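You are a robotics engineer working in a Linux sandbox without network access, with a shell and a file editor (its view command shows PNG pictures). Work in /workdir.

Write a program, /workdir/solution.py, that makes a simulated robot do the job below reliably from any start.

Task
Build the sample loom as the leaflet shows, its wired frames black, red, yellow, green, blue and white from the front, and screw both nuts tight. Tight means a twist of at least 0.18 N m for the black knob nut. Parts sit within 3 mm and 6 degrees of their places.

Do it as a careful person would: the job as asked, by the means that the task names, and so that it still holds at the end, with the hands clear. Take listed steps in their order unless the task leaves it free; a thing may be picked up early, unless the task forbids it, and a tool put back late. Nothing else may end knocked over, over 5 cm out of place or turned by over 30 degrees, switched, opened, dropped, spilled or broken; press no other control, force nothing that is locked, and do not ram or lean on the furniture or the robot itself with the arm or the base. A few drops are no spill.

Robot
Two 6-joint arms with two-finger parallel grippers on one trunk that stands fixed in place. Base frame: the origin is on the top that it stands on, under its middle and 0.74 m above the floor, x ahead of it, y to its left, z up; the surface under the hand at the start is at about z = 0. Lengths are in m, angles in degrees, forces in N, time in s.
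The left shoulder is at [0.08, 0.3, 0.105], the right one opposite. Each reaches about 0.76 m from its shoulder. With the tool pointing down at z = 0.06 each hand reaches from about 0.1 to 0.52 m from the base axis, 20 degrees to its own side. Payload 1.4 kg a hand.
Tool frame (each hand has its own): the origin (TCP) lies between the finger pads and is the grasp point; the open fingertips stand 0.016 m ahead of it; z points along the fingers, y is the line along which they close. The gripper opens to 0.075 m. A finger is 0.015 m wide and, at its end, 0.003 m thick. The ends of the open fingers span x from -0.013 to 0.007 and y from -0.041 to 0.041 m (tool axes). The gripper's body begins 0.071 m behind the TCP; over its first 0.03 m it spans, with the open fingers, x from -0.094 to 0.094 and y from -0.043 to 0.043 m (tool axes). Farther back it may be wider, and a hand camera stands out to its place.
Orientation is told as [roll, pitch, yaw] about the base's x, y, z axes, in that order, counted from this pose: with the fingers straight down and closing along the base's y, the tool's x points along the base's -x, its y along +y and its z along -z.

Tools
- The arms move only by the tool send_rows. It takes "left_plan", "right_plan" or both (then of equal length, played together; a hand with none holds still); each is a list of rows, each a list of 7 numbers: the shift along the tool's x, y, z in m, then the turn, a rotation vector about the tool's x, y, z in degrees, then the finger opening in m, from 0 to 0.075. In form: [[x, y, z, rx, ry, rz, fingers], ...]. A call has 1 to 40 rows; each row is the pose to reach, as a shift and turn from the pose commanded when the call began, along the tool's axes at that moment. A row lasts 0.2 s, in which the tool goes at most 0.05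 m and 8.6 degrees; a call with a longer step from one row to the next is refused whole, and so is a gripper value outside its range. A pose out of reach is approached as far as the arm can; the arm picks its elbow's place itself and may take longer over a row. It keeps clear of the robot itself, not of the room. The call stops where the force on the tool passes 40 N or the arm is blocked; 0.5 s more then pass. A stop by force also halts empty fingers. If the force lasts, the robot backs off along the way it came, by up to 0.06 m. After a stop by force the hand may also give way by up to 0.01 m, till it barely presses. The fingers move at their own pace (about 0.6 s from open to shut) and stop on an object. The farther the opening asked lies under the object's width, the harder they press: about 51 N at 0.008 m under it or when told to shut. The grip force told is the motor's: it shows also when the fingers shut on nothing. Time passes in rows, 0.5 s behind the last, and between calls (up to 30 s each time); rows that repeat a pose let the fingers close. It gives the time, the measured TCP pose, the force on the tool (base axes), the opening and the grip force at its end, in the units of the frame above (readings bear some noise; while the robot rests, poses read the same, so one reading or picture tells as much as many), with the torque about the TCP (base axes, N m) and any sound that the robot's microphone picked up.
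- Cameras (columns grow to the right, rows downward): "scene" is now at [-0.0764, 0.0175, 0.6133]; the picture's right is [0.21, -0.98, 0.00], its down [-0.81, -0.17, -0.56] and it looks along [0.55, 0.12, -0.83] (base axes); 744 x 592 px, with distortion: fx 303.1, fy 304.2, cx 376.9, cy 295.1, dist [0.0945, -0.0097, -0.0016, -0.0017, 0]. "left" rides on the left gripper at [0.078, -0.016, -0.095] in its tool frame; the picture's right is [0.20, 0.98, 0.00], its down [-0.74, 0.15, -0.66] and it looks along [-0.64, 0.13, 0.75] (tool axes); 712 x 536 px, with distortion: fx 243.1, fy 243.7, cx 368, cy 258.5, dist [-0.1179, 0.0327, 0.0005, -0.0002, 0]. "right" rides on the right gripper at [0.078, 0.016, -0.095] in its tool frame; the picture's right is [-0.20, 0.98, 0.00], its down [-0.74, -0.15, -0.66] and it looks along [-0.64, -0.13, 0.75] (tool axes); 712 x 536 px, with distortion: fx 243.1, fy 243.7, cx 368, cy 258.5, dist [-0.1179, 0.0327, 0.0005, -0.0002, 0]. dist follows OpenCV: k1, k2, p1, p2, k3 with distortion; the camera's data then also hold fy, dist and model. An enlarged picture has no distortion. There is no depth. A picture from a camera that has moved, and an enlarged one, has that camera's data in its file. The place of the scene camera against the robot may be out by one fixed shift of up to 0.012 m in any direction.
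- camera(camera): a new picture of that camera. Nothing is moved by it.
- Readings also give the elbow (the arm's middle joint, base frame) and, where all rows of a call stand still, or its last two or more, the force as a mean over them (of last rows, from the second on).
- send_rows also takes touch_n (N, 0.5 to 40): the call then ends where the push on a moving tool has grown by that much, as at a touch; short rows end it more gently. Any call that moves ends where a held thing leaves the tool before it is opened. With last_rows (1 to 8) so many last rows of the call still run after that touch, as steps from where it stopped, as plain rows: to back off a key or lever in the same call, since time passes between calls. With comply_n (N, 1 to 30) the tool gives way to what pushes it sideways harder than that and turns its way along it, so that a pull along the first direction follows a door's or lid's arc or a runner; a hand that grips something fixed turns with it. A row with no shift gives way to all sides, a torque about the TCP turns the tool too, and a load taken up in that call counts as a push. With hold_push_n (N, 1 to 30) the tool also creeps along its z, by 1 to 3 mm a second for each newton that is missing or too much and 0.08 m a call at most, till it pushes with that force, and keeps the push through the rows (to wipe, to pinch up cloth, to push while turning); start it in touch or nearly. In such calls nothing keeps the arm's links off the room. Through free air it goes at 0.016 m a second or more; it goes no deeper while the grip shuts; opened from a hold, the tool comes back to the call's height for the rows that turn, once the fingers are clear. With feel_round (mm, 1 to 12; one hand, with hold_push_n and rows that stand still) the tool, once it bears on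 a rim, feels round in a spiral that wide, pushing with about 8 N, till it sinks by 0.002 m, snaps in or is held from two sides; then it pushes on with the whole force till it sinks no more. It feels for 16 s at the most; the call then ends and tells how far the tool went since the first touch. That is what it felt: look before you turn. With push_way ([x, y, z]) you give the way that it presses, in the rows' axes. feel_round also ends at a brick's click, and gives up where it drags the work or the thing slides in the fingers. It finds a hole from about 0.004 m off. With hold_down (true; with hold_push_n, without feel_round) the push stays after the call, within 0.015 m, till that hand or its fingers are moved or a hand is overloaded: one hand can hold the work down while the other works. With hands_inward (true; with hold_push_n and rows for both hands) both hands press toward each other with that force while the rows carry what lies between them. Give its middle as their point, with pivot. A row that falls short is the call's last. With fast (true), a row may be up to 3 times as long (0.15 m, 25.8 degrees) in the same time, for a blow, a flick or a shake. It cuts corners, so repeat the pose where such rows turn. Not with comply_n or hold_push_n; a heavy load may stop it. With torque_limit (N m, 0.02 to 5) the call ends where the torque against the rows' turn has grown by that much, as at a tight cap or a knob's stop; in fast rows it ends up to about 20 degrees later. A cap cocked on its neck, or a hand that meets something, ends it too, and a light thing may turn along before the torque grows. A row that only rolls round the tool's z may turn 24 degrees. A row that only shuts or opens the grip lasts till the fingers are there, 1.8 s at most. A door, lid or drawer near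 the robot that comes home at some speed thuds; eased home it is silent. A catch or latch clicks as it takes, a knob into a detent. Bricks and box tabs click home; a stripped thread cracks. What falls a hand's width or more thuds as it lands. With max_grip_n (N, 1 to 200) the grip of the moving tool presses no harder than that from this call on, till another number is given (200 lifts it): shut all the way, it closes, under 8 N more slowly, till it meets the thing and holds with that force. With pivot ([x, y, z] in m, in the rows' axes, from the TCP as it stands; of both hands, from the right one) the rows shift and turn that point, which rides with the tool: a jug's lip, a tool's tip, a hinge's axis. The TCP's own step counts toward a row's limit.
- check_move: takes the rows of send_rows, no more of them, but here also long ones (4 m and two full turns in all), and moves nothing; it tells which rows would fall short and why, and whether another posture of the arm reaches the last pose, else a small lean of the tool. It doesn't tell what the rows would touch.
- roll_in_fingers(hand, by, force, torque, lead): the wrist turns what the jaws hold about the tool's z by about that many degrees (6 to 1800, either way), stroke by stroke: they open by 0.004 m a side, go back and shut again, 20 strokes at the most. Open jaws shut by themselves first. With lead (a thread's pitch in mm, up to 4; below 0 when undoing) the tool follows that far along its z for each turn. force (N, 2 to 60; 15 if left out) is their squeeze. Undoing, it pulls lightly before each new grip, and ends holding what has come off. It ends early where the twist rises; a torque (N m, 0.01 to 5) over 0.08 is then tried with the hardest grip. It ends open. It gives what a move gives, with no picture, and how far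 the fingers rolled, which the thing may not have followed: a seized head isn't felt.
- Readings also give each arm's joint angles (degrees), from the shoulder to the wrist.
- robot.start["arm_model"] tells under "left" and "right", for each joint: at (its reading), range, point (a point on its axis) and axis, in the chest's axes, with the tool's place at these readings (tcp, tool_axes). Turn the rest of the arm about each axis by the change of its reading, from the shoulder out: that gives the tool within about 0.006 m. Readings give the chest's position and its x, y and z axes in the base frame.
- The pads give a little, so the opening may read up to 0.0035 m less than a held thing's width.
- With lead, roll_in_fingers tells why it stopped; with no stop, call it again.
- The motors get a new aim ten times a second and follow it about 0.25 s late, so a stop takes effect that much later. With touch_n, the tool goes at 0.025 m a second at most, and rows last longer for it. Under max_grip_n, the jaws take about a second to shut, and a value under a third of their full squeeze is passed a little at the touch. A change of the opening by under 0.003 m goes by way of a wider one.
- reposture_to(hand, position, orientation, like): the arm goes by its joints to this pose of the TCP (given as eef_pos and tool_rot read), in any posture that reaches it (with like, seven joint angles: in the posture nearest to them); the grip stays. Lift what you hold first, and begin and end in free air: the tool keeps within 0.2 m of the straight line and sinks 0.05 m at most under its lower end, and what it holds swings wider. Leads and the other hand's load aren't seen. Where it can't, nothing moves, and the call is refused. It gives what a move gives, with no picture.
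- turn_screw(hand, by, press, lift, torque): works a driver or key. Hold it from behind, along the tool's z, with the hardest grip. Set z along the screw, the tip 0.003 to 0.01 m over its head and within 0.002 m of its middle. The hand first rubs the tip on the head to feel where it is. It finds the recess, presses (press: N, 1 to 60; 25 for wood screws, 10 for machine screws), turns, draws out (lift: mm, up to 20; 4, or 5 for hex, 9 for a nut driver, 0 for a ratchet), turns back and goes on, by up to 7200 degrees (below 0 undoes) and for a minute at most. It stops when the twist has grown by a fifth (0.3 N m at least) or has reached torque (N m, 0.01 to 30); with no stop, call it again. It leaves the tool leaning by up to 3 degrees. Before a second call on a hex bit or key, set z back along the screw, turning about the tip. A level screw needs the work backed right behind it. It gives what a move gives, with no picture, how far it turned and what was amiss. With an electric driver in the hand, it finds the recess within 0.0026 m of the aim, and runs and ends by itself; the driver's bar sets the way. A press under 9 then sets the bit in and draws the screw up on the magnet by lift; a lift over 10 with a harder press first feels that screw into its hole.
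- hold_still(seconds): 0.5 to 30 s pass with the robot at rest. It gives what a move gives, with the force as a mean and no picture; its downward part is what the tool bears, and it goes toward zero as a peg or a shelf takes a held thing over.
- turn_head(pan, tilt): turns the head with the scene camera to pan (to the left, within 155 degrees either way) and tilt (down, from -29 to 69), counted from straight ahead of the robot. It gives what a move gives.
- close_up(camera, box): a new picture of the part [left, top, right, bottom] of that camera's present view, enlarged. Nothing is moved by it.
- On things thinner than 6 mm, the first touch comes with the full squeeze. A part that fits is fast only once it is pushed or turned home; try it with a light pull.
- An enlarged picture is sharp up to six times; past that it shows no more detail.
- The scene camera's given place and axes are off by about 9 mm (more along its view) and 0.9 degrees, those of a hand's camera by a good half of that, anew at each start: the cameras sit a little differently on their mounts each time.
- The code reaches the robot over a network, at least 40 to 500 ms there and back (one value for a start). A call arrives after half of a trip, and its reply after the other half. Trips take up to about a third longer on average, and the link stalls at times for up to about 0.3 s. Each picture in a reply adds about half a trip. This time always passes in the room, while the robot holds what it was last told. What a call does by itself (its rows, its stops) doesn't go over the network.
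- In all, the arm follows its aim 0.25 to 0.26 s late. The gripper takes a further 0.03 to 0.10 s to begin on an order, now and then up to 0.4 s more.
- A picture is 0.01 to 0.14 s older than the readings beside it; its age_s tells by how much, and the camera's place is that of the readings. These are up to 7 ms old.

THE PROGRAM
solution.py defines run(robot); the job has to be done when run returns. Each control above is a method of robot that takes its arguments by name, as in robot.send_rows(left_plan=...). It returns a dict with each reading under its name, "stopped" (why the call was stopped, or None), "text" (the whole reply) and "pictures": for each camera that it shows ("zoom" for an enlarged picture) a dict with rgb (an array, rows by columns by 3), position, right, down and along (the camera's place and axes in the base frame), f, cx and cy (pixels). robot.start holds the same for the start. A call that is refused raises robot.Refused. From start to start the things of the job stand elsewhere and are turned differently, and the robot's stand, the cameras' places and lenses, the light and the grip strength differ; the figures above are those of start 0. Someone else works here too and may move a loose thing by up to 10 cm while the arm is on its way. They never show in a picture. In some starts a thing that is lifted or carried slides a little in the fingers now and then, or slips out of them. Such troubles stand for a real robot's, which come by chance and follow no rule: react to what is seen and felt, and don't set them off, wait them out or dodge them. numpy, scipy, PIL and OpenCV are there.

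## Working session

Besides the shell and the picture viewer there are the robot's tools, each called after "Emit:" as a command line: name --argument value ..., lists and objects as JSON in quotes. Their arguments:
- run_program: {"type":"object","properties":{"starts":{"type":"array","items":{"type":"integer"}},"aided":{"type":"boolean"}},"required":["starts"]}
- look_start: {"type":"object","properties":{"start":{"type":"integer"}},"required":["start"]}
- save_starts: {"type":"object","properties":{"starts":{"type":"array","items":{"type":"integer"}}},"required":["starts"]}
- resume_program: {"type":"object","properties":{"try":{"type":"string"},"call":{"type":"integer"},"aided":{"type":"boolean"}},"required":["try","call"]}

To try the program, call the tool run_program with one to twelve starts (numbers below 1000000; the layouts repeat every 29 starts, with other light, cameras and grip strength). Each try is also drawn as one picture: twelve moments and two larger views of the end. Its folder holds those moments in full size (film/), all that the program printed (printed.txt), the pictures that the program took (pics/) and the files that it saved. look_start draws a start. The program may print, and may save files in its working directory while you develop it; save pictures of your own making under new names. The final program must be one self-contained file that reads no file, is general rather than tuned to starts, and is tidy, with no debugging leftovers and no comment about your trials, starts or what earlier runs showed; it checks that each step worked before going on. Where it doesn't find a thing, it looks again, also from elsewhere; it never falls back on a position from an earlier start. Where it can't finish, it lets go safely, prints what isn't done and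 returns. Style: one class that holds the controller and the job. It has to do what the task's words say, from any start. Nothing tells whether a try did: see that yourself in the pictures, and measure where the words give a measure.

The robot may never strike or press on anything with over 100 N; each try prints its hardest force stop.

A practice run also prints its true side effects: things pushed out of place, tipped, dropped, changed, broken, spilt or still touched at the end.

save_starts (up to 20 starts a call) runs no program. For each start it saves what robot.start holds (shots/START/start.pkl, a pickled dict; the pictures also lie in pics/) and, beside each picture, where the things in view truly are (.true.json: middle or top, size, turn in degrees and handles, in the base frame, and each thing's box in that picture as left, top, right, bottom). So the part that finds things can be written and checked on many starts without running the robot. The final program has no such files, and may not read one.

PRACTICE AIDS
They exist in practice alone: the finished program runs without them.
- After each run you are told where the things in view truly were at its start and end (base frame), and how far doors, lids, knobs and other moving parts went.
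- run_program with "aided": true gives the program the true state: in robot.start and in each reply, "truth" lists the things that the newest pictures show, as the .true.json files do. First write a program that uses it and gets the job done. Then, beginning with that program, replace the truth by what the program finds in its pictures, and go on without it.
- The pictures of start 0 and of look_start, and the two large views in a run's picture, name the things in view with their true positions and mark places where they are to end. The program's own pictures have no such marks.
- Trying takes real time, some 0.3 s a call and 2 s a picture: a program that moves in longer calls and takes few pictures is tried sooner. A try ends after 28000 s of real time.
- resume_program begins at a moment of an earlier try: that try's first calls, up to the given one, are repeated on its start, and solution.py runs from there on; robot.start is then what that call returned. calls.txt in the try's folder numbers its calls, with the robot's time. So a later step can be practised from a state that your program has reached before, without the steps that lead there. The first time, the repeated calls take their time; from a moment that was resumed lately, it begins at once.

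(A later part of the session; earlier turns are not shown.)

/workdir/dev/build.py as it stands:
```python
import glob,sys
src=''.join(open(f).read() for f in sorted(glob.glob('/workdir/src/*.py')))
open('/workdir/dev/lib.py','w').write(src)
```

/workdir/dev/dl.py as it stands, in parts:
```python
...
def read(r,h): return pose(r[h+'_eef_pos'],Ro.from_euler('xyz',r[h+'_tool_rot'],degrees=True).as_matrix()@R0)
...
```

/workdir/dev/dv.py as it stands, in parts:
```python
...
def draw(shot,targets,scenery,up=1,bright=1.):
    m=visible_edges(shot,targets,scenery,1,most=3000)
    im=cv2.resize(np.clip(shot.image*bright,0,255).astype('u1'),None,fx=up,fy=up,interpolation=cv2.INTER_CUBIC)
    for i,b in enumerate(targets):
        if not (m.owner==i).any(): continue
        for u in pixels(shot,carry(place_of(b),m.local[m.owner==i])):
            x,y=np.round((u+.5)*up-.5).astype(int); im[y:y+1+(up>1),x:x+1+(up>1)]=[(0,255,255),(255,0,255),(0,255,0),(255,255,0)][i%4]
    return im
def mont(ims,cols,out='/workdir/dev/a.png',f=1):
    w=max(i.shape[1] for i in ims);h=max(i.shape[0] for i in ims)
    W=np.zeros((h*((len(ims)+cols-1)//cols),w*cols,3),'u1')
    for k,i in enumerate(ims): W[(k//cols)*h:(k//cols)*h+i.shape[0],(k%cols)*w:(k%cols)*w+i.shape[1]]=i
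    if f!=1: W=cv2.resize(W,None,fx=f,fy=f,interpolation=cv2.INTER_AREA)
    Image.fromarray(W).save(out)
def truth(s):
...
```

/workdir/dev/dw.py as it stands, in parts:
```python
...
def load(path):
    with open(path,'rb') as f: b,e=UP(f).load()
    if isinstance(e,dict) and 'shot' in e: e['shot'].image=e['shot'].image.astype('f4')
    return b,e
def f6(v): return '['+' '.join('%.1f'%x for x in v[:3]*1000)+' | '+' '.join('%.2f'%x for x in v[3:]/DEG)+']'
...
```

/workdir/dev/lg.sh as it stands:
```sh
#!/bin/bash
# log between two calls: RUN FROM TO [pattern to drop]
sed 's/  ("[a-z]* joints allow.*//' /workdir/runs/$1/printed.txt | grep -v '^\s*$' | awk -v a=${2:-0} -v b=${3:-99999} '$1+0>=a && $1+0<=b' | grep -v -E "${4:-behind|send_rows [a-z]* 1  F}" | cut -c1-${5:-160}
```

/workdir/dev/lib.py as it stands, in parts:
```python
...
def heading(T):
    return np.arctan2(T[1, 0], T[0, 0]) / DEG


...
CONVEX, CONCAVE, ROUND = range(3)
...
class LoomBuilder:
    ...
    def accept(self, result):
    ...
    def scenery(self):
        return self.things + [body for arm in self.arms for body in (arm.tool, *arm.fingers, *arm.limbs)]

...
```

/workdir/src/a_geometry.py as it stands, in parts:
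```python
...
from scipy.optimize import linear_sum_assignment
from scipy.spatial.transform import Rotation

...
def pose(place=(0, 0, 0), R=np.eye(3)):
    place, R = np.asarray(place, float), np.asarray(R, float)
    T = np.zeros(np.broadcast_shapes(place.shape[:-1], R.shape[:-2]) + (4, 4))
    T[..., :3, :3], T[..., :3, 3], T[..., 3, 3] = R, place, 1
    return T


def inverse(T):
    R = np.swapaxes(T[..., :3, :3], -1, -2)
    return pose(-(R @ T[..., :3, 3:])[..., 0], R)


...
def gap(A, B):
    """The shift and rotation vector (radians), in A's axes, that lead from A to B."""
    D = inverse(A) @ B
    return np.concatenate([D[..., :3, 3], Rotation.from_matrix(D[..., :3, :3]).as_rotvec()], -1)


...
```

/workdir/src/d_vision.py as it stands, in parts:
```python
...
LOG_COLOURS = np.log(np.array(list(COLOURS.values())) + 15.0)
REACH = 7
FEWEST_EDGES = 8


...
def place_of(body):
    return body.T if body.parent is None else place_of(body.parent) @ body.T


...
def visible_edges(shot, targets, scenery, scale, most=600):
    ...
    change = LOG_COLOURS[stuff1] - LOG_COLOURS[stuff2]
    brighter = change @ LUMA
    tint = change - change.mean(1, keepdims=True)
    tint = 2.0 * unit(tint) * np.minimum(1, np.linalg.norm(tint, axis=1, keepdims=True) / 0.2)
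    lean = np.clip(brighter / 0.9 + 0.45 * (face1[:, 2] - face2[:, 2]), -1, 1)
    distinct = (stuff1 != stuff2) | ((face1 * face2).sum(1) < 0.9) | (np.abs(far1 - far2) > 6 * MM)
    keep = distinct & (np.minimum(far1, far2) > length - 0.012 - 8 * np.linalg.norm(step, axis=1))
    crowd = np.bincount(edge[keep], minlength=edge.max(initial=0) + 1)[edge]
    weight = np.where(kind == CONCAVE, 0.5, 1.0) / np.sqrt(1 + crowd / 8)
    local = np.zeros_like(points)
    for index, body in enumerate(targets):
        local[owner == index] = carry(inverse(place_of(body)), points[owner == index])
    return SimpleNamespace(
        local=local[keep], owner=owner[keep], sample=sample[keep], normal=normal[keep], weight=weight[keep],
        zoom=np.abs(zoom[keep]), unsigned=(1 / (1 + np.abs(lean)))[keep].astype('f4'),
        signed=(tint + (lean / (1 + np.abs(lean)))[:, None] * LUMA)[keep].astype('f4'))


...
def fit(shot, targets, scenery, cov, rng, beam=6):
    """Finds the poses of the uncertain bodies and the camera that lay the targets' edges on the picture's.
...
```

```bash
cd /workdir; grep -E 'see left side FAIL|find side' runs/019_start{3,5,14}/printed.txt | cut -c6-150 | head -30; python3 - <<'E'
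import sys; sys.path.insert(0,'/workdir/dev')
from dv import *
import glob
fs=[]
for r,ns in (('3',[19]),('5',[19,21,56,62]),('14',[72])):
    for n in ns: fs+=glob.glob(f'/workdir/runs/019_start{r}/dbg/{n:04d}_*left_side.jpg')[:1]
print(fs)
mont([np.array(Image.open(f).convert('RGB').resize((712,536))) for f in fs],3,f=0.75)
E
```

```text
019_start3/printed.txt:   9   20.4   find side True [339.52 265.27   4.51] -0.2
019_start3/printed.txt:   9   20.4   find side True [339.65 317.39   4.03] -0.3
019_start3/printed.txt:  19   77.4   see left side FAIL score 0.28 sup 0.29 n 762 [0.0 0.0 0.0 | 0.00 0.00 0.00] cpu 0.4
019_start3/printed.txt:  24   87.5   find side True [352.36 267.49   4.2 ] -0.4
019_start5/printed.txt:   9   21.3   find side True [363.52 557.99   4.41] -1.1
019_start5/printed.txt:   9   21.3   find side True [364.   609.88   4.28] -1.0
019_start5/printed.txt:  21   79.9   see left side FAIL score 0.26 sup 0.37 n 335 [0.0 0.0 0.0 | 0.00 0.00 0.00] cpu 0.1
019_start5/printed.txt:  26   87.8   find side True [341.   573.63   3.65] 0.6
019_start5/printed.txt:  56  143.9   see left side FAIL score 0.24 sup 0.33 n 275 [0.0 0.0 0.0 | 0.00 0.00 0.00] cpu 0.3
019_start5/printed.txt:  60  149.2   find side True [340.98 624.1    3.82] 0.2
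019_start5/printed.txt:  62  157.2   see left side FAIL score 0.22 sup 0.31 n 278 [0.0 0.0 0.0 | 0.00 0.00 0.00] cpu 0.3
019_start5/printed.txt:  66  162.4   find side True [341.03 624.14   3.6 ] 0.2
019_start5/printed.txt:  68  170.5   see left side FAIL score 0.24 sup 0.32 n 274 [0.0 0.0 0.0 | 0.00 0.00 0.00] cpu 0.3
019_start5/printed.txt:  72  175.7   find side True [341.04 624.1    3.54] 0.2
019_start14/printed.txt:   9   20.1   find side True [364.7  572.96   4.05] -0.2
019_start14/printed.txt:   9   20.1   find side True [365.03 638.79   0.06] -4.2
019_start14/printed.txt:  72  128.7   see left side FAIL score 0.27 sup 0.28 n 275 [0.0 0.0 0.0 | 0.00 0.00 0.00] cpu 0.3
019_start14/printed.txt:  76  133.4   find side True [328.22 650.29   0.3 ] -2.3
019_start14/printed.txt:  97  164.9   find side True [352.23 606.77  20.92] 8.1
['/workdir/runs/019_start3/dbg/0019_5_left_side.jpg', '/workdir/runs/019_start5/dbg/0021_6_left_side.jpg', '/workdir/runs/019_start5/dbg/0056_1_left_side.jpg', '/workdir/runs/019_start5/dbg/0062_2_left_side.jpg', '/workdir/runs/019_start14/dbg/0072_7_left_side.jpg']
```

View /workdir/dev/a.png

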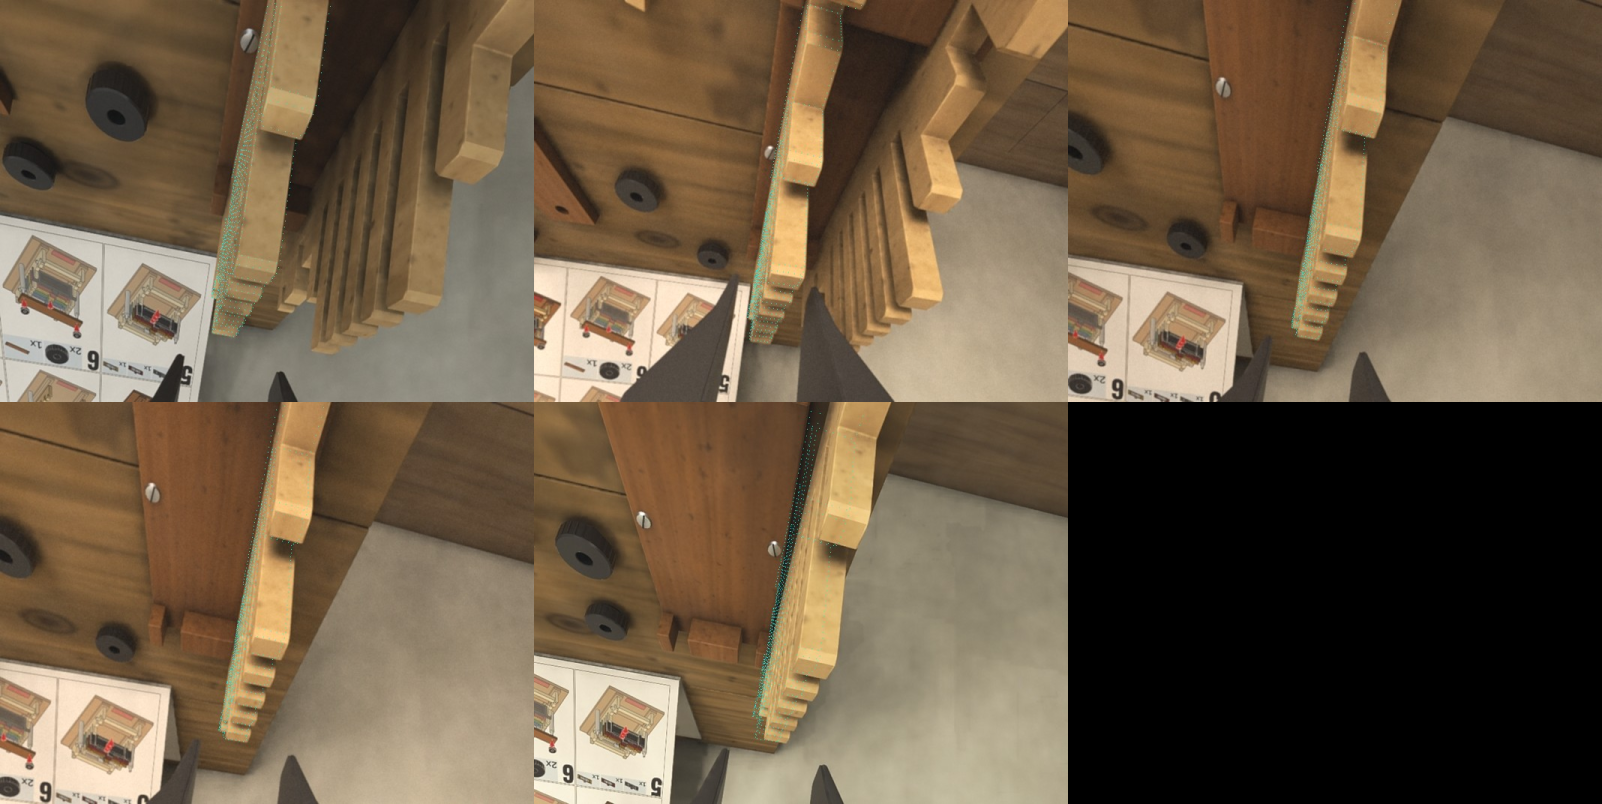

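```bash
cd /workdir; python3 - <<'E'
import re
p='src/d_vision.py'; s=open(p).read()
s=s.replace("""    weight = np.where(kind == CONCAVE, 0.5, 1.0) / np.sqrt(1 + crowd / 8)
""","""    weight = np.where(kind == CONCAVE, 0.5, 1.0) / np.sqrt(1 + crowd / 8)
    if THIN:
        weight /= np.maximum(1, cKDTree(spots[keep]).query_ball_point(spots, THIN * scale, return_length=True) / (THIN / 1.5))
""").replace("REACH = 7\n","REACH = 7\nTHIN = 0\n")
open(p,'w').write(s)
p='src/a_geometry.py'; s=open(p).read()
s=s.replace("from scipy.spatial.transform","from scipy.spatial import cKDTree\nfrom scipy.spatial.transform"); open(p,'w').write(s)
E
python3 dev/build.py; cat > dev/r1.py <<'E'
import sys; sys.path.insert(0,'/workdir/dev')
from dw import *
def refit(f,**k):
    b,e=load(f); t=e['targets'][0]; cam=e['shot'].camera
    before=inverse(place_of(cam))@place_of(t); T0=place_of(t)
    r=fit(e['shot'],e['targets'],b.scenery(),b.cov,np.random.default_rng(0),**k)
    if r is None: return b,e,None,None
    b.accept(r); return b,e,r,gap(before,inverse(place_of(cam))@place_of(t))
if __name__=='__main__':
    ims=[]
    for f in ['3/dbg/0019_5','5/dbg/0019_*','5/dbg/0021_6','5/dbg/0056_1','5/dbg/0062_2','14/dbg/0072_7']:
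        f=glob.glob('/workdir/runs/019_start'+f+'*left_side.pkl')[0]
        for th in (0,4,7):
            lib.THIN=th; b,e,r,g=refit(f); print(f[-30:],th,'%.2f %.2f'%(r.score,r.support),f6(g),f6(gap(pose(),place_of(e['targets'][0]))))
        ims.append(draw(e['shot'],e['targets'],b.scenery()))
    mont(ims,3,f=0.75)
    for s in (3,5,14): print([T[:3,3] for k,T in truth(s) if k=='side'])
E
python3 dev/r1.py
```

```text
tart3/dbg/0019_5_left_side.pkl 0 0.28 0.29 [0.5 -2.8 -0.1 | -0.90 0.28 -1.56] [354.4 267.9 4.4 | -0.13 0.05 -2.10]
tart3/dbg/0019_5_left_side.pkl 4 0.42 0.42 [0.9 -0.4 -0.2 | -0.04 0.16 -0.23] [353.7 267.5 4.3 | 0.03 0.04 -0.70]
tart3/dbg/0019_5_left_side.pkl 7 0.46 0.46 [0.9 -0.4 -0.2 | -0.04 0.16 -0.22] [353.7 267.5 4.3 | 0.03 0.04 -0.69]Traceback (most recent call last):
  File "/workdir/dev/r1.py", line 12, in <module>
    f=glob.glob('/workdir/runs/019_start'+f+'*left_side.pkl')[0]
      ~~~~~~~~~~~~~~~~~~~~~~~~~~~~~~~~~~~~~~~~~~~~~~~~~~~~~~~^^^
IndexError: list index out of range
```

View /workdir/dev/a.png

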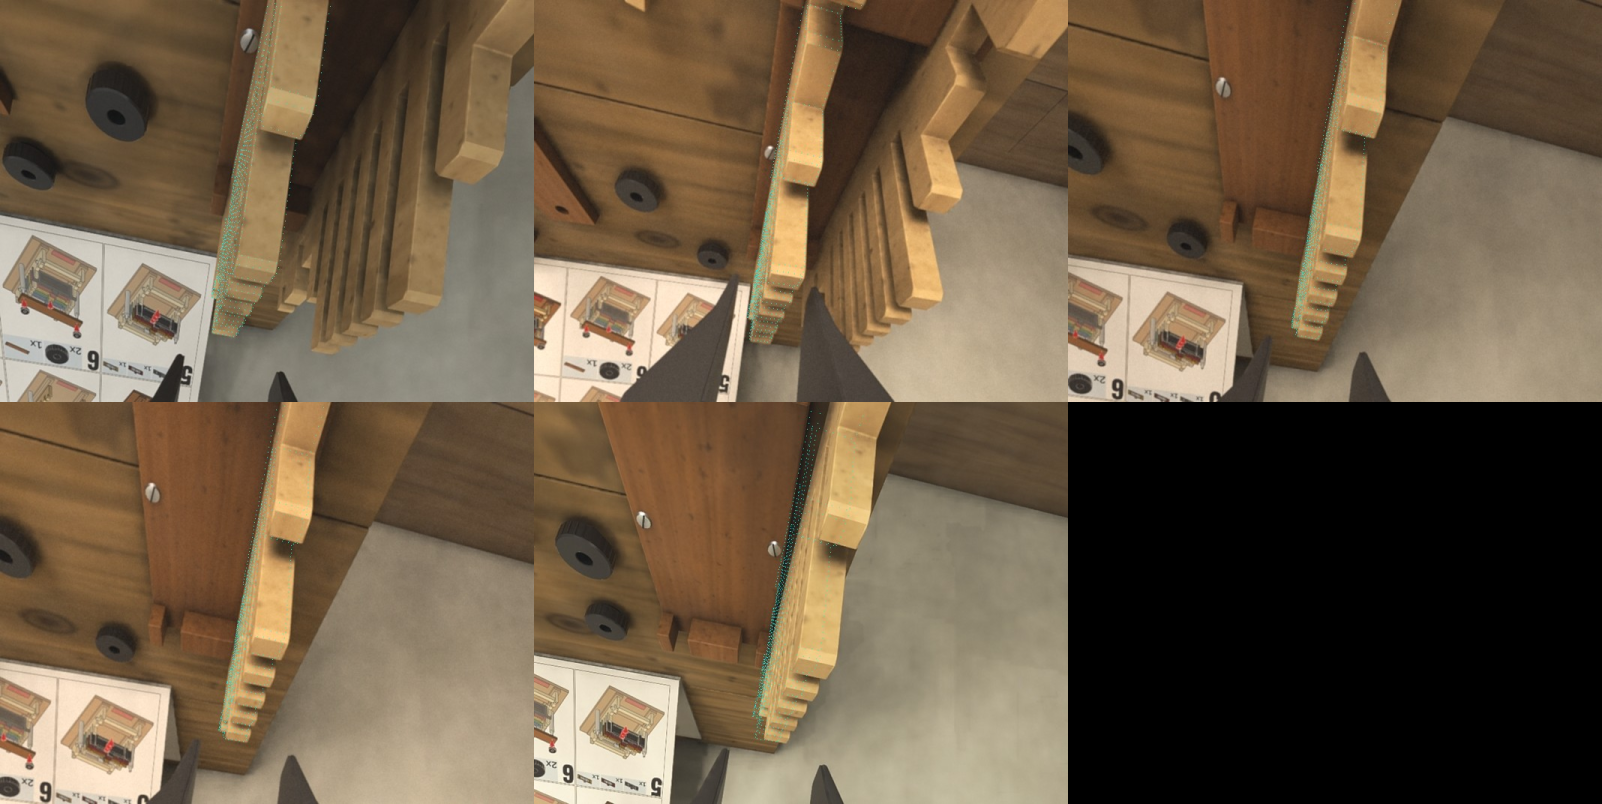

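```bash
cd /workdir; sed -i "s#'5/dbg/0019_\*'#'5/dbg/0018_'#" dev/r1.py; ls runs/019_start5/dbg | grep pkl | sed -n 3,8p; sed -i "s#'5/dbg/0018_'#'5/dbg/001[89]_*'#" dev/r1.py; python3 dev/r1.py 2>&1 | tail -22
```

```text
0012_3_right_base.pkl
0016_4_left_base.pkl
0018_5_left_side.pkl
0021_6_left_side.pkl
0028_7_left_side.pkl
0030_8_left_side.pkl
tart3/dbg/0019_5_left_side.pkl 0 0.28 0.29 [0.5 -2.8 -0.1 | -0.90 0.28 -1.56] [354.4 267.9 4.4 | -0.13 0.05 -2.10]
tart3/dbg/0019_5_left_side.pkl 4 0.42 0.42 [0.9 -0.4 -0.2 | -0.04 0.16 -0.23] [353.7 267.5 4.3 | 0.03 0.04 -0.70]
tart3/dbg/0019_5_left_side.pkl 7 0.46 0.46 [0.9 -0.4 -0.2 | -0.04 0.16 -0.22] [353.7 267.5 4.3 | 0.03 0.04 -0.69]
tart5/dbg/0018_5_left_side.pkl 0 0.42 0.44 [-8.1 7.4 0.2 | 0.76 1.04 0.03] [340.8 574.1 4.2 | 0.04 0.17 0.41]
tart5/dbg/0018_5_left_side.pkl 4 0.47 0.48 [-8.1 7.4 0.2 | 0.76 1.07 0.08] [340.8 574.1 4.2 | 0.04 0.18 0.45]
tart5/dbg/0018_5_left_side.pkl 7 0.50 0.52 [-8.1 7.4 0.2 | 0.75 1.06 0.08] [340.8 574.1 4.2 | 0.04 0.18 0.45]
tart5/dbg/0021_6_left_side.pkl 0 0.27 0.37 [-0.5 -0.0 1.3 | 2.00 0.18 0.22] [341.3 572.6 4.3 | 0.20 0.22 0.65]
tart5/dbg/0021_6_left_side.pkl 4 0.53 0.54 [-0.4 0.7 1.3 | 0.11 0.13 0.11] [340.6 574.2 4.3 | 0.05 0.20 0.49]
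tart5/dbg/0021_6_left_side.pkl 7 0.57 0.57 [-0.4 0.7 1.3 | 0.12 0.14 0.14] [340.6 574.2 4.3 | 0.05 0.20 0.51]
tart5/dbg/0056_1_left_side.pkl 0 0.24 0.33 [-1.7 1.8 1.3 | 2.71 0.63 0.57] [341.2 621.5 4.1 | 0.82 0.16 0.88]
tart5/dbg/0056_1_left_side.pkl 4 0.47 0.47 [-1.4 1.2 1.3 | 0.23 0.51 -0.26] [340.5 624.3 4.2 | 0.04 0.13 -0.05]
tart5/dbg/0056_1_left_side.pkl 7 0.51 0.52 [-1.5 1.2 1.3 | 0.23 0.53 -0.25] [340.5 624.3 4.2 | 0.04 0.13 -0.04]
tart5/dbg/0062_2_left_side.pkl 0 0.22 0.31 [-2.2 1.9 1.1 | 2.73 0.55 0.78] [340.9 621.4 4.1 | 0.82 0.15 1.08]
tart5/dbg/0062_2_left_side.pkl 4 0.47 0.48 [-2.2 1.3 1.0 | 0.08 0.62 -0.09] [340.1 624.7 4.1 | 0.02 0.15 0.09]
tart5/dbg/0062_2_left_side.pkl 7 0.52 0.52 [-2.2 1.3 1.1 | 0.08 0.62 -0.09] [340.1 624.7 4.1 | 0.02 0.15 0.09]
art14/dbg/0072_7_left_side.pkl 0 0.27 0.29 [-3.1 -0.8 1.1 | 0.56 0.90 2.29] [328.1 646.0 0.1 | 0.20 0.26 -0.26]
art14/dbg/0072_7_left_side.pkl 4 0.45 0.48 [-3.8 6.0 1.2 | 0.81 1.21 -0.46] [327.2 649.3 -0.1 | 0.16 0.35 -2.90]
art14/dbg/0072_7_left_side.pkl 7 0.49 0.52 [-3.8 6.0 1.2 | 0.82 1.19 -0.45] [327.2 649.3 -0.1 | 0.16 0.35 -2.88]
[array([0.35, 0.32, 0.01]), array([0.35, 0.27, 0.01])]
[array([0.35, 0.62, 0.01]), array([0.35, 0.57, 0.01])]
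[array([0.33, 0.65, 0.  ]), array([0.35, 0.57, 0.01])]
```

```bash
cd /workdir; cat > dev/r2.py <<'E'
import sys; sys.path.insert(0,'/workdir/dev')
from r1 import *
from collections import defaultdict
fs=sorted(glob.glob('/workdir/runs/019_start*/dbg/*.pkl')); rng=np.random.default_rng(1); C=defaultdict(list)
for f in fs:
    n=f.split('/')[-1][:-4].split('_'); k='frame' if n[3] in FRAMES else 'marks' if 'base' in n[3] else n[3]
    if k!='finger+finger': C[k,'scene' if n[2]=='scene' else 'hand'].append(f)
for k in sorted(C):
    rows=[]
    for f in rng.choice(C[k],min(25,len(C[k])),replace=False):
        o=[]
        for th in (0,7):
            lib.THIN=th; b,e,r,g=refit(f)
            if r is not None: o.append((r.score,g))
        if len(o)==2: d=(o[1][1]-o[0][1])*U; rows.append((o[0][0],o[1][0],np.linalg.norm(d[:3]),np.linalg.norm(d[3:])))
    rows=np.array(rows); print(k,len(rows),'old',np.percentile(rows[:,0],[0,10,50]),'new',np.percentile(rows[:,1],[0,10,50]),'dpos',np.percentile(rows[:,2],[50,90,100]),'drot',np.percentile(rows[:,3],[50,100]),flush=True)
E
python3 dev/r2.py; dev/lg.sh 019_start3 738 765 'behind' 170
```

```text
('bar', 'hand') 25 old [0.43 0.45 0.54] new [0.42 0.45 0.54] dpos [0.01 0.06 0.19] drot [0.01 0.19]
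('bar', 'scene') 25 old [0.31 0.4  0.48] new [0.3  0.41 0.48] dpos [0.01 0.03 0.05] drot [0.01 0.03]
('cloth', 'hand') 25 old [0.41 0.44 0.49] new [0.4  0.43 0.48] dpos [0.03 0.29 2.  ] drot [0.04 1.25]
('cloth', 'scene') 25 old [0.26 0.32 0.41] new [0.25 0.31 0.4 ] dpos [0.01 0.03 0.1 ] drot [0.01 0.09]
('frame', 'hand') 25 old [0.35 0.51 0.65] new [0.36 0.51 0.65] dpos [0.01 0.04 0.68] drot [0.01 0.64]
('frame', 'scene') 25 old [0.19 0.33 0.6 ] new [0.19 0.33 0.6 ] dpos [0.   0.02 0.05] drot [0.01 0.06]
('marks', 'hand') 25 old [0.26 0.56 0.62] new [0.25 0.56 0.62] dpos [0.02 0.06 0.58] drot [0.01 0.19]
('marks', 'scene') 25 old [0.47 0.54 0.61] new [0.47 0.55 0.61] dpos [0.01 0.02 0.03] drot [0.   0.02]
('nut', 'hand') 25 old [0.48 0.55 0.73] new [0.46 0.54 0.71] dpos [0.02 0.04 0.1 ] drot [0.01 0.09]
('nut', 'scene') 17 old [0.1  0.14 0.55] new [0.1  0.13 0.53] dpos [0.02 0.09 0.13] drot [0.01 0.03]
('rail', 'hand') 25 old [0.35 0.37 0.61] new [0.38 0.42 0.62] dpos [0.07 0.51 0.88] drot [0.05 0.44]
('rail', 'scene') 24 old [0.53 0.54 0.58] new [0.52 0.54 0.56] dpos [0.01 0.02 0.04] drot [0.01 0.03]
('side', 'hand') 25 old [0.24 0.38 0.48] new [0.46 0.5  0.55] dpos [0.06 0.36 2.3 ] drot [0.04 2.61]
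('side', 'scene') 25 old [0.23 0.26 0.5 ] new [0.27 0.3  0.55] dpos [0.05 0.09 0.12] drot [0.02 0.05]
('warp', 'hand') 25 old [0.43 0.44 0.54] new [0.42 0.44 0.52] dpos [0.03 0.07 1.43] drot [0.03 0.49]
('warp', 'scene') 25 old [0.31 0.34 0.46] new [0.31 0.33 0.45] dpos [0.03 0.09 0.24] drot [0.02 0.1 ]
 738 1139.2    . send_rows right 1  F [0.4, -0.7, -0.1] M [0.0, 0.02, 0.01] w 0.0281 57.9
 738 1139.2   settled [-0.1 0.4 -0.4 | -0.38 -0.35 0.77]
 739 1139.2   see right base+side+side+rail OK score 0.66 sup 0.67 n 279 [0.2 1.0 0.3 | 0.16 -0.01 0.11] cpu 0.1
 739 1139.2   see right nut OK score 0.64 sup 0.64 n 102 [0.0 -0.0 0.0 | -0.08 -0.11 -0.00] cpu 0.0
 740 1139.2   see scene base+side+side+rail OK score 0.64 sup 0.64 n 659 [0.0 0.0 -0.1 | 0.01 0.00 -0.00] cpu 0.1
 740 1139.2   see scene nut OK score 0.69 sup 0.69 n 44 [-0.1 -0.0 0.0 | 0.02 0.01 -0.01] cpu 0.0
 740 1139.2  at [-0.3 -0.4 15.1 | -0.25 -0.44 50.64] +- [0.1 0.1 0.1 | 0.23 0.24 0.51] in hand [0.3 -0.0 -2.4 | -0.10 -0.21 0.12]
 741 1142.1    . send_rows right 7  F [0.7, 1.7, 1.2] M [-0.03, 0.01, -0.02] w 0.0281 57.6
 742 1149.1    . send_rows right 32  F [-0.9, -1.5, 0.0] M [-0.03, 0.08, 0.0] w 0.0281 58.3
 743 1149.1   see right base+side+side+rail OK score 0.69 sup 0.70 n 484 [0.6 0.9 0.3 | 0.25 0.22 -0.14] cpu 0.5
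 743 1149.1   see right nut OK score 0.80 sup 0.80 n 104 [-1.3 -0.1 0.2 | -0.18 0.77 -0.01] cpu 0.0
 744 1149.1   see scene base+side+side+rail OK score 0.66 sup 0.66 n 572 [-0.4 0.1 -0.1 | 0.00 0.01 -0.06] cpu 0.2
 744 1149.1   see scene nut FAIL None [0.0 0.0 0.0 | 0.00 0.00 0.00] cpu 0.0
 744 1149.1  at [-1.7 0.1 8.2 | 0.10 -0.24 -49.65] +- [0.3 0.3 0.1 | 0.23 0.23 0.50] in hand [-0.3 0.0 -1.4 | -0.17 -0.97 0.16]
 745 1151.5    . send_rows right 1  F [-0.6, -0.6, -0.6] M [-0.03, 0.0, 0.02] w 0.045 0.1
 745 1151.5 SETBACK nut the way is out of reach
 745 1151.5 MARK s14_17
 745 1151.5 PICK nut right cost 0.7 grip [-6.36  0.   11.63] [ 0.71  0.   -0.71] [0. 1. 0.]
 746 1154.1    . send_rows right 9  F [-0.7, 0.4, 0.4] M [0.05, -0.04, -0.01] w 0.0529 0.1
 747 1154.1   see right nut OK score 0.62 sup 0.63 n 147 [-0.6 -0.2 2.6 | 0.17 -0.55 -0.00] cpu 0.3
 748 1155.6    . send_rows right 1  F [1.2, 2.9, 0.3] M [0.0, 0.02, 0.03] w 0.0529 0.0
 748 1155.6   settled [0.3 -1.8 0.2 | -0.00 0.28 0.04]
 749 1157.2    . send_rows right 5  F [0.8, 1.4, 0.5] M [0.0, 0.01, 0.01] w 0.0529 0.1
 750 1157.2   see right nut OK score 0.74 sup 0.74 n 135 [-0.6 0.2 1.5 | 0.06 0.26 0.00] cpu 0.2
 751 1158.5    . send_rows right 1  F [-0.8, 0.1, -0.6] M [0.01, 0.02, 0.02] w 0.0529 0.1
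 752 1159.3    . send_rows right 1  F [-0.3, 0.6, 0.1] M [-0.01, 0.01, -0.02] w 0.0529 0.1
 752 1159.3   settled [-0.7 -0.5 0.3 | 0.04 0.19 -0.04]
 753 1160.8    . send_rows right 1  F [-0.1, 0.4, 0.6] M [-0.04, -0.09, -0.02] w 0.0286 58.1
 754 1162.9    . send_rows right 7  F [-0.6, -1.1, -6.5] M [0.28, -0.04, -0.03] w 0.0286 58.0
 755 1162.9   see right nut OK score 0.75 sup 0.76 n 116 [0.1 0.1 0.1 | 1.35 -3.47 -0.03] cpu 0.2
 756 1167.9    . send_rows right 19  F [-6.8, 5.6, -0.7] M [-0.03, -0.08, -0.04] w 0.0283 56.1
 757 1167.9   see right nut OK score 0.44 sup 0.46 n 114 [0.9 0.4 -0.9 | -0.23 -1.57 0.09] cpu 0.0
 758 1167.9   see right base+side+side+rail FAIL score 0.18 sup 0.18 n 110 [0.0 0.0 0.0 | 0.00 0.00 0.00] cpu 0.2
 758 1167.9   see right nut OK score 0.55 sup 0.58 n 114 [0.4 -0.0 0.4 | -0.10 -4.46 0.03] cpu 0.0
 759 1167.9   see scene base+side+side+rail FAIL score 0.12 sup 0.13 n 607 [0.0 0.0 0.0 | 0.00 0.00 0.00] cpu 0.2
 759 1167.9   see scene nut OK score 0.66 sup 0.68 n 49 [4.5 1.3 -1.3 | -0.24 -0.00 0.03] cpu 0.0
 759 1167.9  at [-38.3 31.9 44.9 | 12.03 -2.47 54.90] +- [1.3 1.3 1.0 | 0.38 0.42 0.67] in hand [-1.0 -0.2 -2.0 | -0.68 9.71 0.67]
 759 1167.9 SETBACK nut the part does not show against the loom
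 759 1167.9 MARK s14_18
 760 1172.1    . send_rows right 11  F [-2.6, -1.8, -1.6] M [0.0, -0.01, -0.02] w 0.0283 55.6
 761 1172.1   see right nut OK score 0.52 sup 0.56 n 124 [0.1 0.0 0.0 | 0.39 -3.84 0.01] cpu 0.1
 762 1172.1   see right base+side+side+rail FAIL score 0.26 sup 0.29 n 201 [0.0 0.0 0.0 | 0.00 0.00 0.00] cpu 0.3
 762 1172.1   see right nut OK score 0.56 sup 0.57 n 126 [-0.4 -0.3 0.2 | -0.35 -0.23 -0.04] cpu 0.0
 763 1172.1   see scene base+side+side+rail FAIL score 0.24 sup 0.26 n 597 [0.0 0.0 0.0 | 0.00 0.00 0.00] cpu 0.2
 763 1172.1   see scene nut FAIL score 0.24 sup 0.24 n 47 [0.0 0.0 0.0 | 0.00 0.00 0.00] cpu 0.0
 763 1172.1  at [-1.7 22.5 35.7 | 7.80 -3.73 52.51] +- [2.0 2.1 1.4 | 0.43 0.44 0.74] in hand [-2.1 0.0 -1.2 | -0.53 13.72 0.42]
 763 1172.1 SETBACK nut the part does not show against the loom
 763 1172.1 MARK s14_19
 764 1176.0    . send_rows right 9  F [1.0, -0.1, 1.3] M [0.02, 0.02, 0.0] w 0.0283 55.5
 765 1176.0   see right nut OK score 0.60 sup 0.60 n 123 [-0.3 0.0 0.1 | -0.44 -0.05 0.04] cpu 0.0
```

```bash
cd /workdir; du -sh runs/019_start14 runs; df -h . | tail -1; python3 - <<'E'
import sys; sys.path.insert(0,'/workdir/dev')
from dw import *
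for s in (1,2,3,5,7,13,14):
    fs=sorted(glob.glob(f'/workdir/runs/019_start{s}/state_s*.pkl'),key=lambda f:int(f.split('_')[-1][:-4]))
    out=[]
    for f in fs:
        b,e=load(f); p=b.base.T[:2,3]*1000
        if not out or np.linalg.norm(p-out[-1][1])>4: out.append((f.split('state_')[1][:-4],p,round(heading(b.base.T),1)))
    print(s,[T[:2,3]*1000 for k,T in truth(s) if k=='base'],out)
E
```

```text
851M	runs/019_start14
5.3G	runs
/dev/vda        252G  7.9G   74G  10% /
1 [array([376., 225.])] [('s0_1', array([373.54, 225.64]), np.float64(-1.2)), ('s4_6', array([369.27, 227.2 ]), np.float64(-1.4))]
2 [array([389., 135.])] [('s0_1', array([395.16, 128.19]), np.float64(-4.0)), ('s1_3', array([393.23, 124.55]), np.float64(-3.7)), ('s13_22', array([388.99, 119.88]), np.float64(-5.9)), ('s13_24', array([380.98, 110.76]), np.float64(-8.3)), ('s13_25', array([375.93, 103.85]), np.float64(-5.7)), ('s13_26', array([367.24, 102.79]), np.float64(-4.7))]
3 [array([380., -57.])] [('s0_1', array([373.55, -62.18]), np.float64(-4.7)), ('s4_6', array([369.78, -64.06]), np.float64(-5.9))]
5 [array([365., 225.])] [('s0_1', array([356.67, 224.66]), np.float64(1.4)), ('s1_3', array([351.13, 223.71]), np.float64(1.5))]
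7 [array([385.,  30.])] [('s0_1', array([383.  ,  28.91]), np.float64(-2.8)), ('s4_8', array([379.94,  23.02]), np.float64(-4.8))]
13 [array([342., 146.])] [('s0_1', array([345.98, 146.78]), np.float64(-1.2))]
14 [array([349., 250.])] [('s0_1', array([356.38, 248.5 ]), np.float64(1.2)), ('s1_2', array([348.18, 245.23]), np.float64(1.9)), ('s12_16', array([344.43, 246.75]), np.float64(1.9))]
```

```bash
cd /workdir; dev/lg.sh 019_start2 353 358 'zzz' 150 | grep see; python3 - <<'E'
import sys; sys.path.insert(0,'/workdir/dev')
from dv import *
import glob
fs=[glob.glob(f'/workdir/runs/019_start2/dbg/{n}.jpg')[0] for n in ('0353*right_green','0357*right_green','0358*scene_green')]
mont([np.array(Image.open(f).convert('RGB').resize((712,536))) for f in fs],3,f=0.75)
E
```

```text
 353  634.3   see right base+side+side OK score 0.65 sup 0.65 n 408 [0.7 1.1 -0.6 | -0.03 0.03 -0.14] cpu 0.5
 353  634.3   see right green FAIL None [0.0 0.0 0.0 | 0.00 0.00 0.00] cpu 0.0
 354  634.3   see scene base+side+side OK score 0.62 sup 0.63 n 1613 [-0.5 -0.4 0.1 | -0.00 -0.00 0.09] cpu 0.3
 354  634.3   see scene green OK score 0.71 sup 0.71 n 473 [0.6 0.1 -0.3 | 0.07 -0.24 0.28] cpu 0.1
 357  640.4   see right base+side+side OK score 0.62 sup 0.63 n 817 [-0.0 1.5 1.2 | 0.24 -0.09 0.13] cpu 0.2
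 357  640.4   see right green OK score 0.57 sup 0.60 n 23 [0.3 0.1 0.4 | -0.44 -1.05 -4.13] cpu 0.0
 358  640.4   see scene base+side+side OK score 0.57 sup 0.61 n 1759 [0.1 -0.2 0.1 | -0.02 -0.01 -0.07] cpu 0.3
 358  640.4   see scene green FAIL score 0.20 sup 0.21 n 547 [0.0 0.0 0.0 | 0.00 0.00 0.00] cpu 0.1
```

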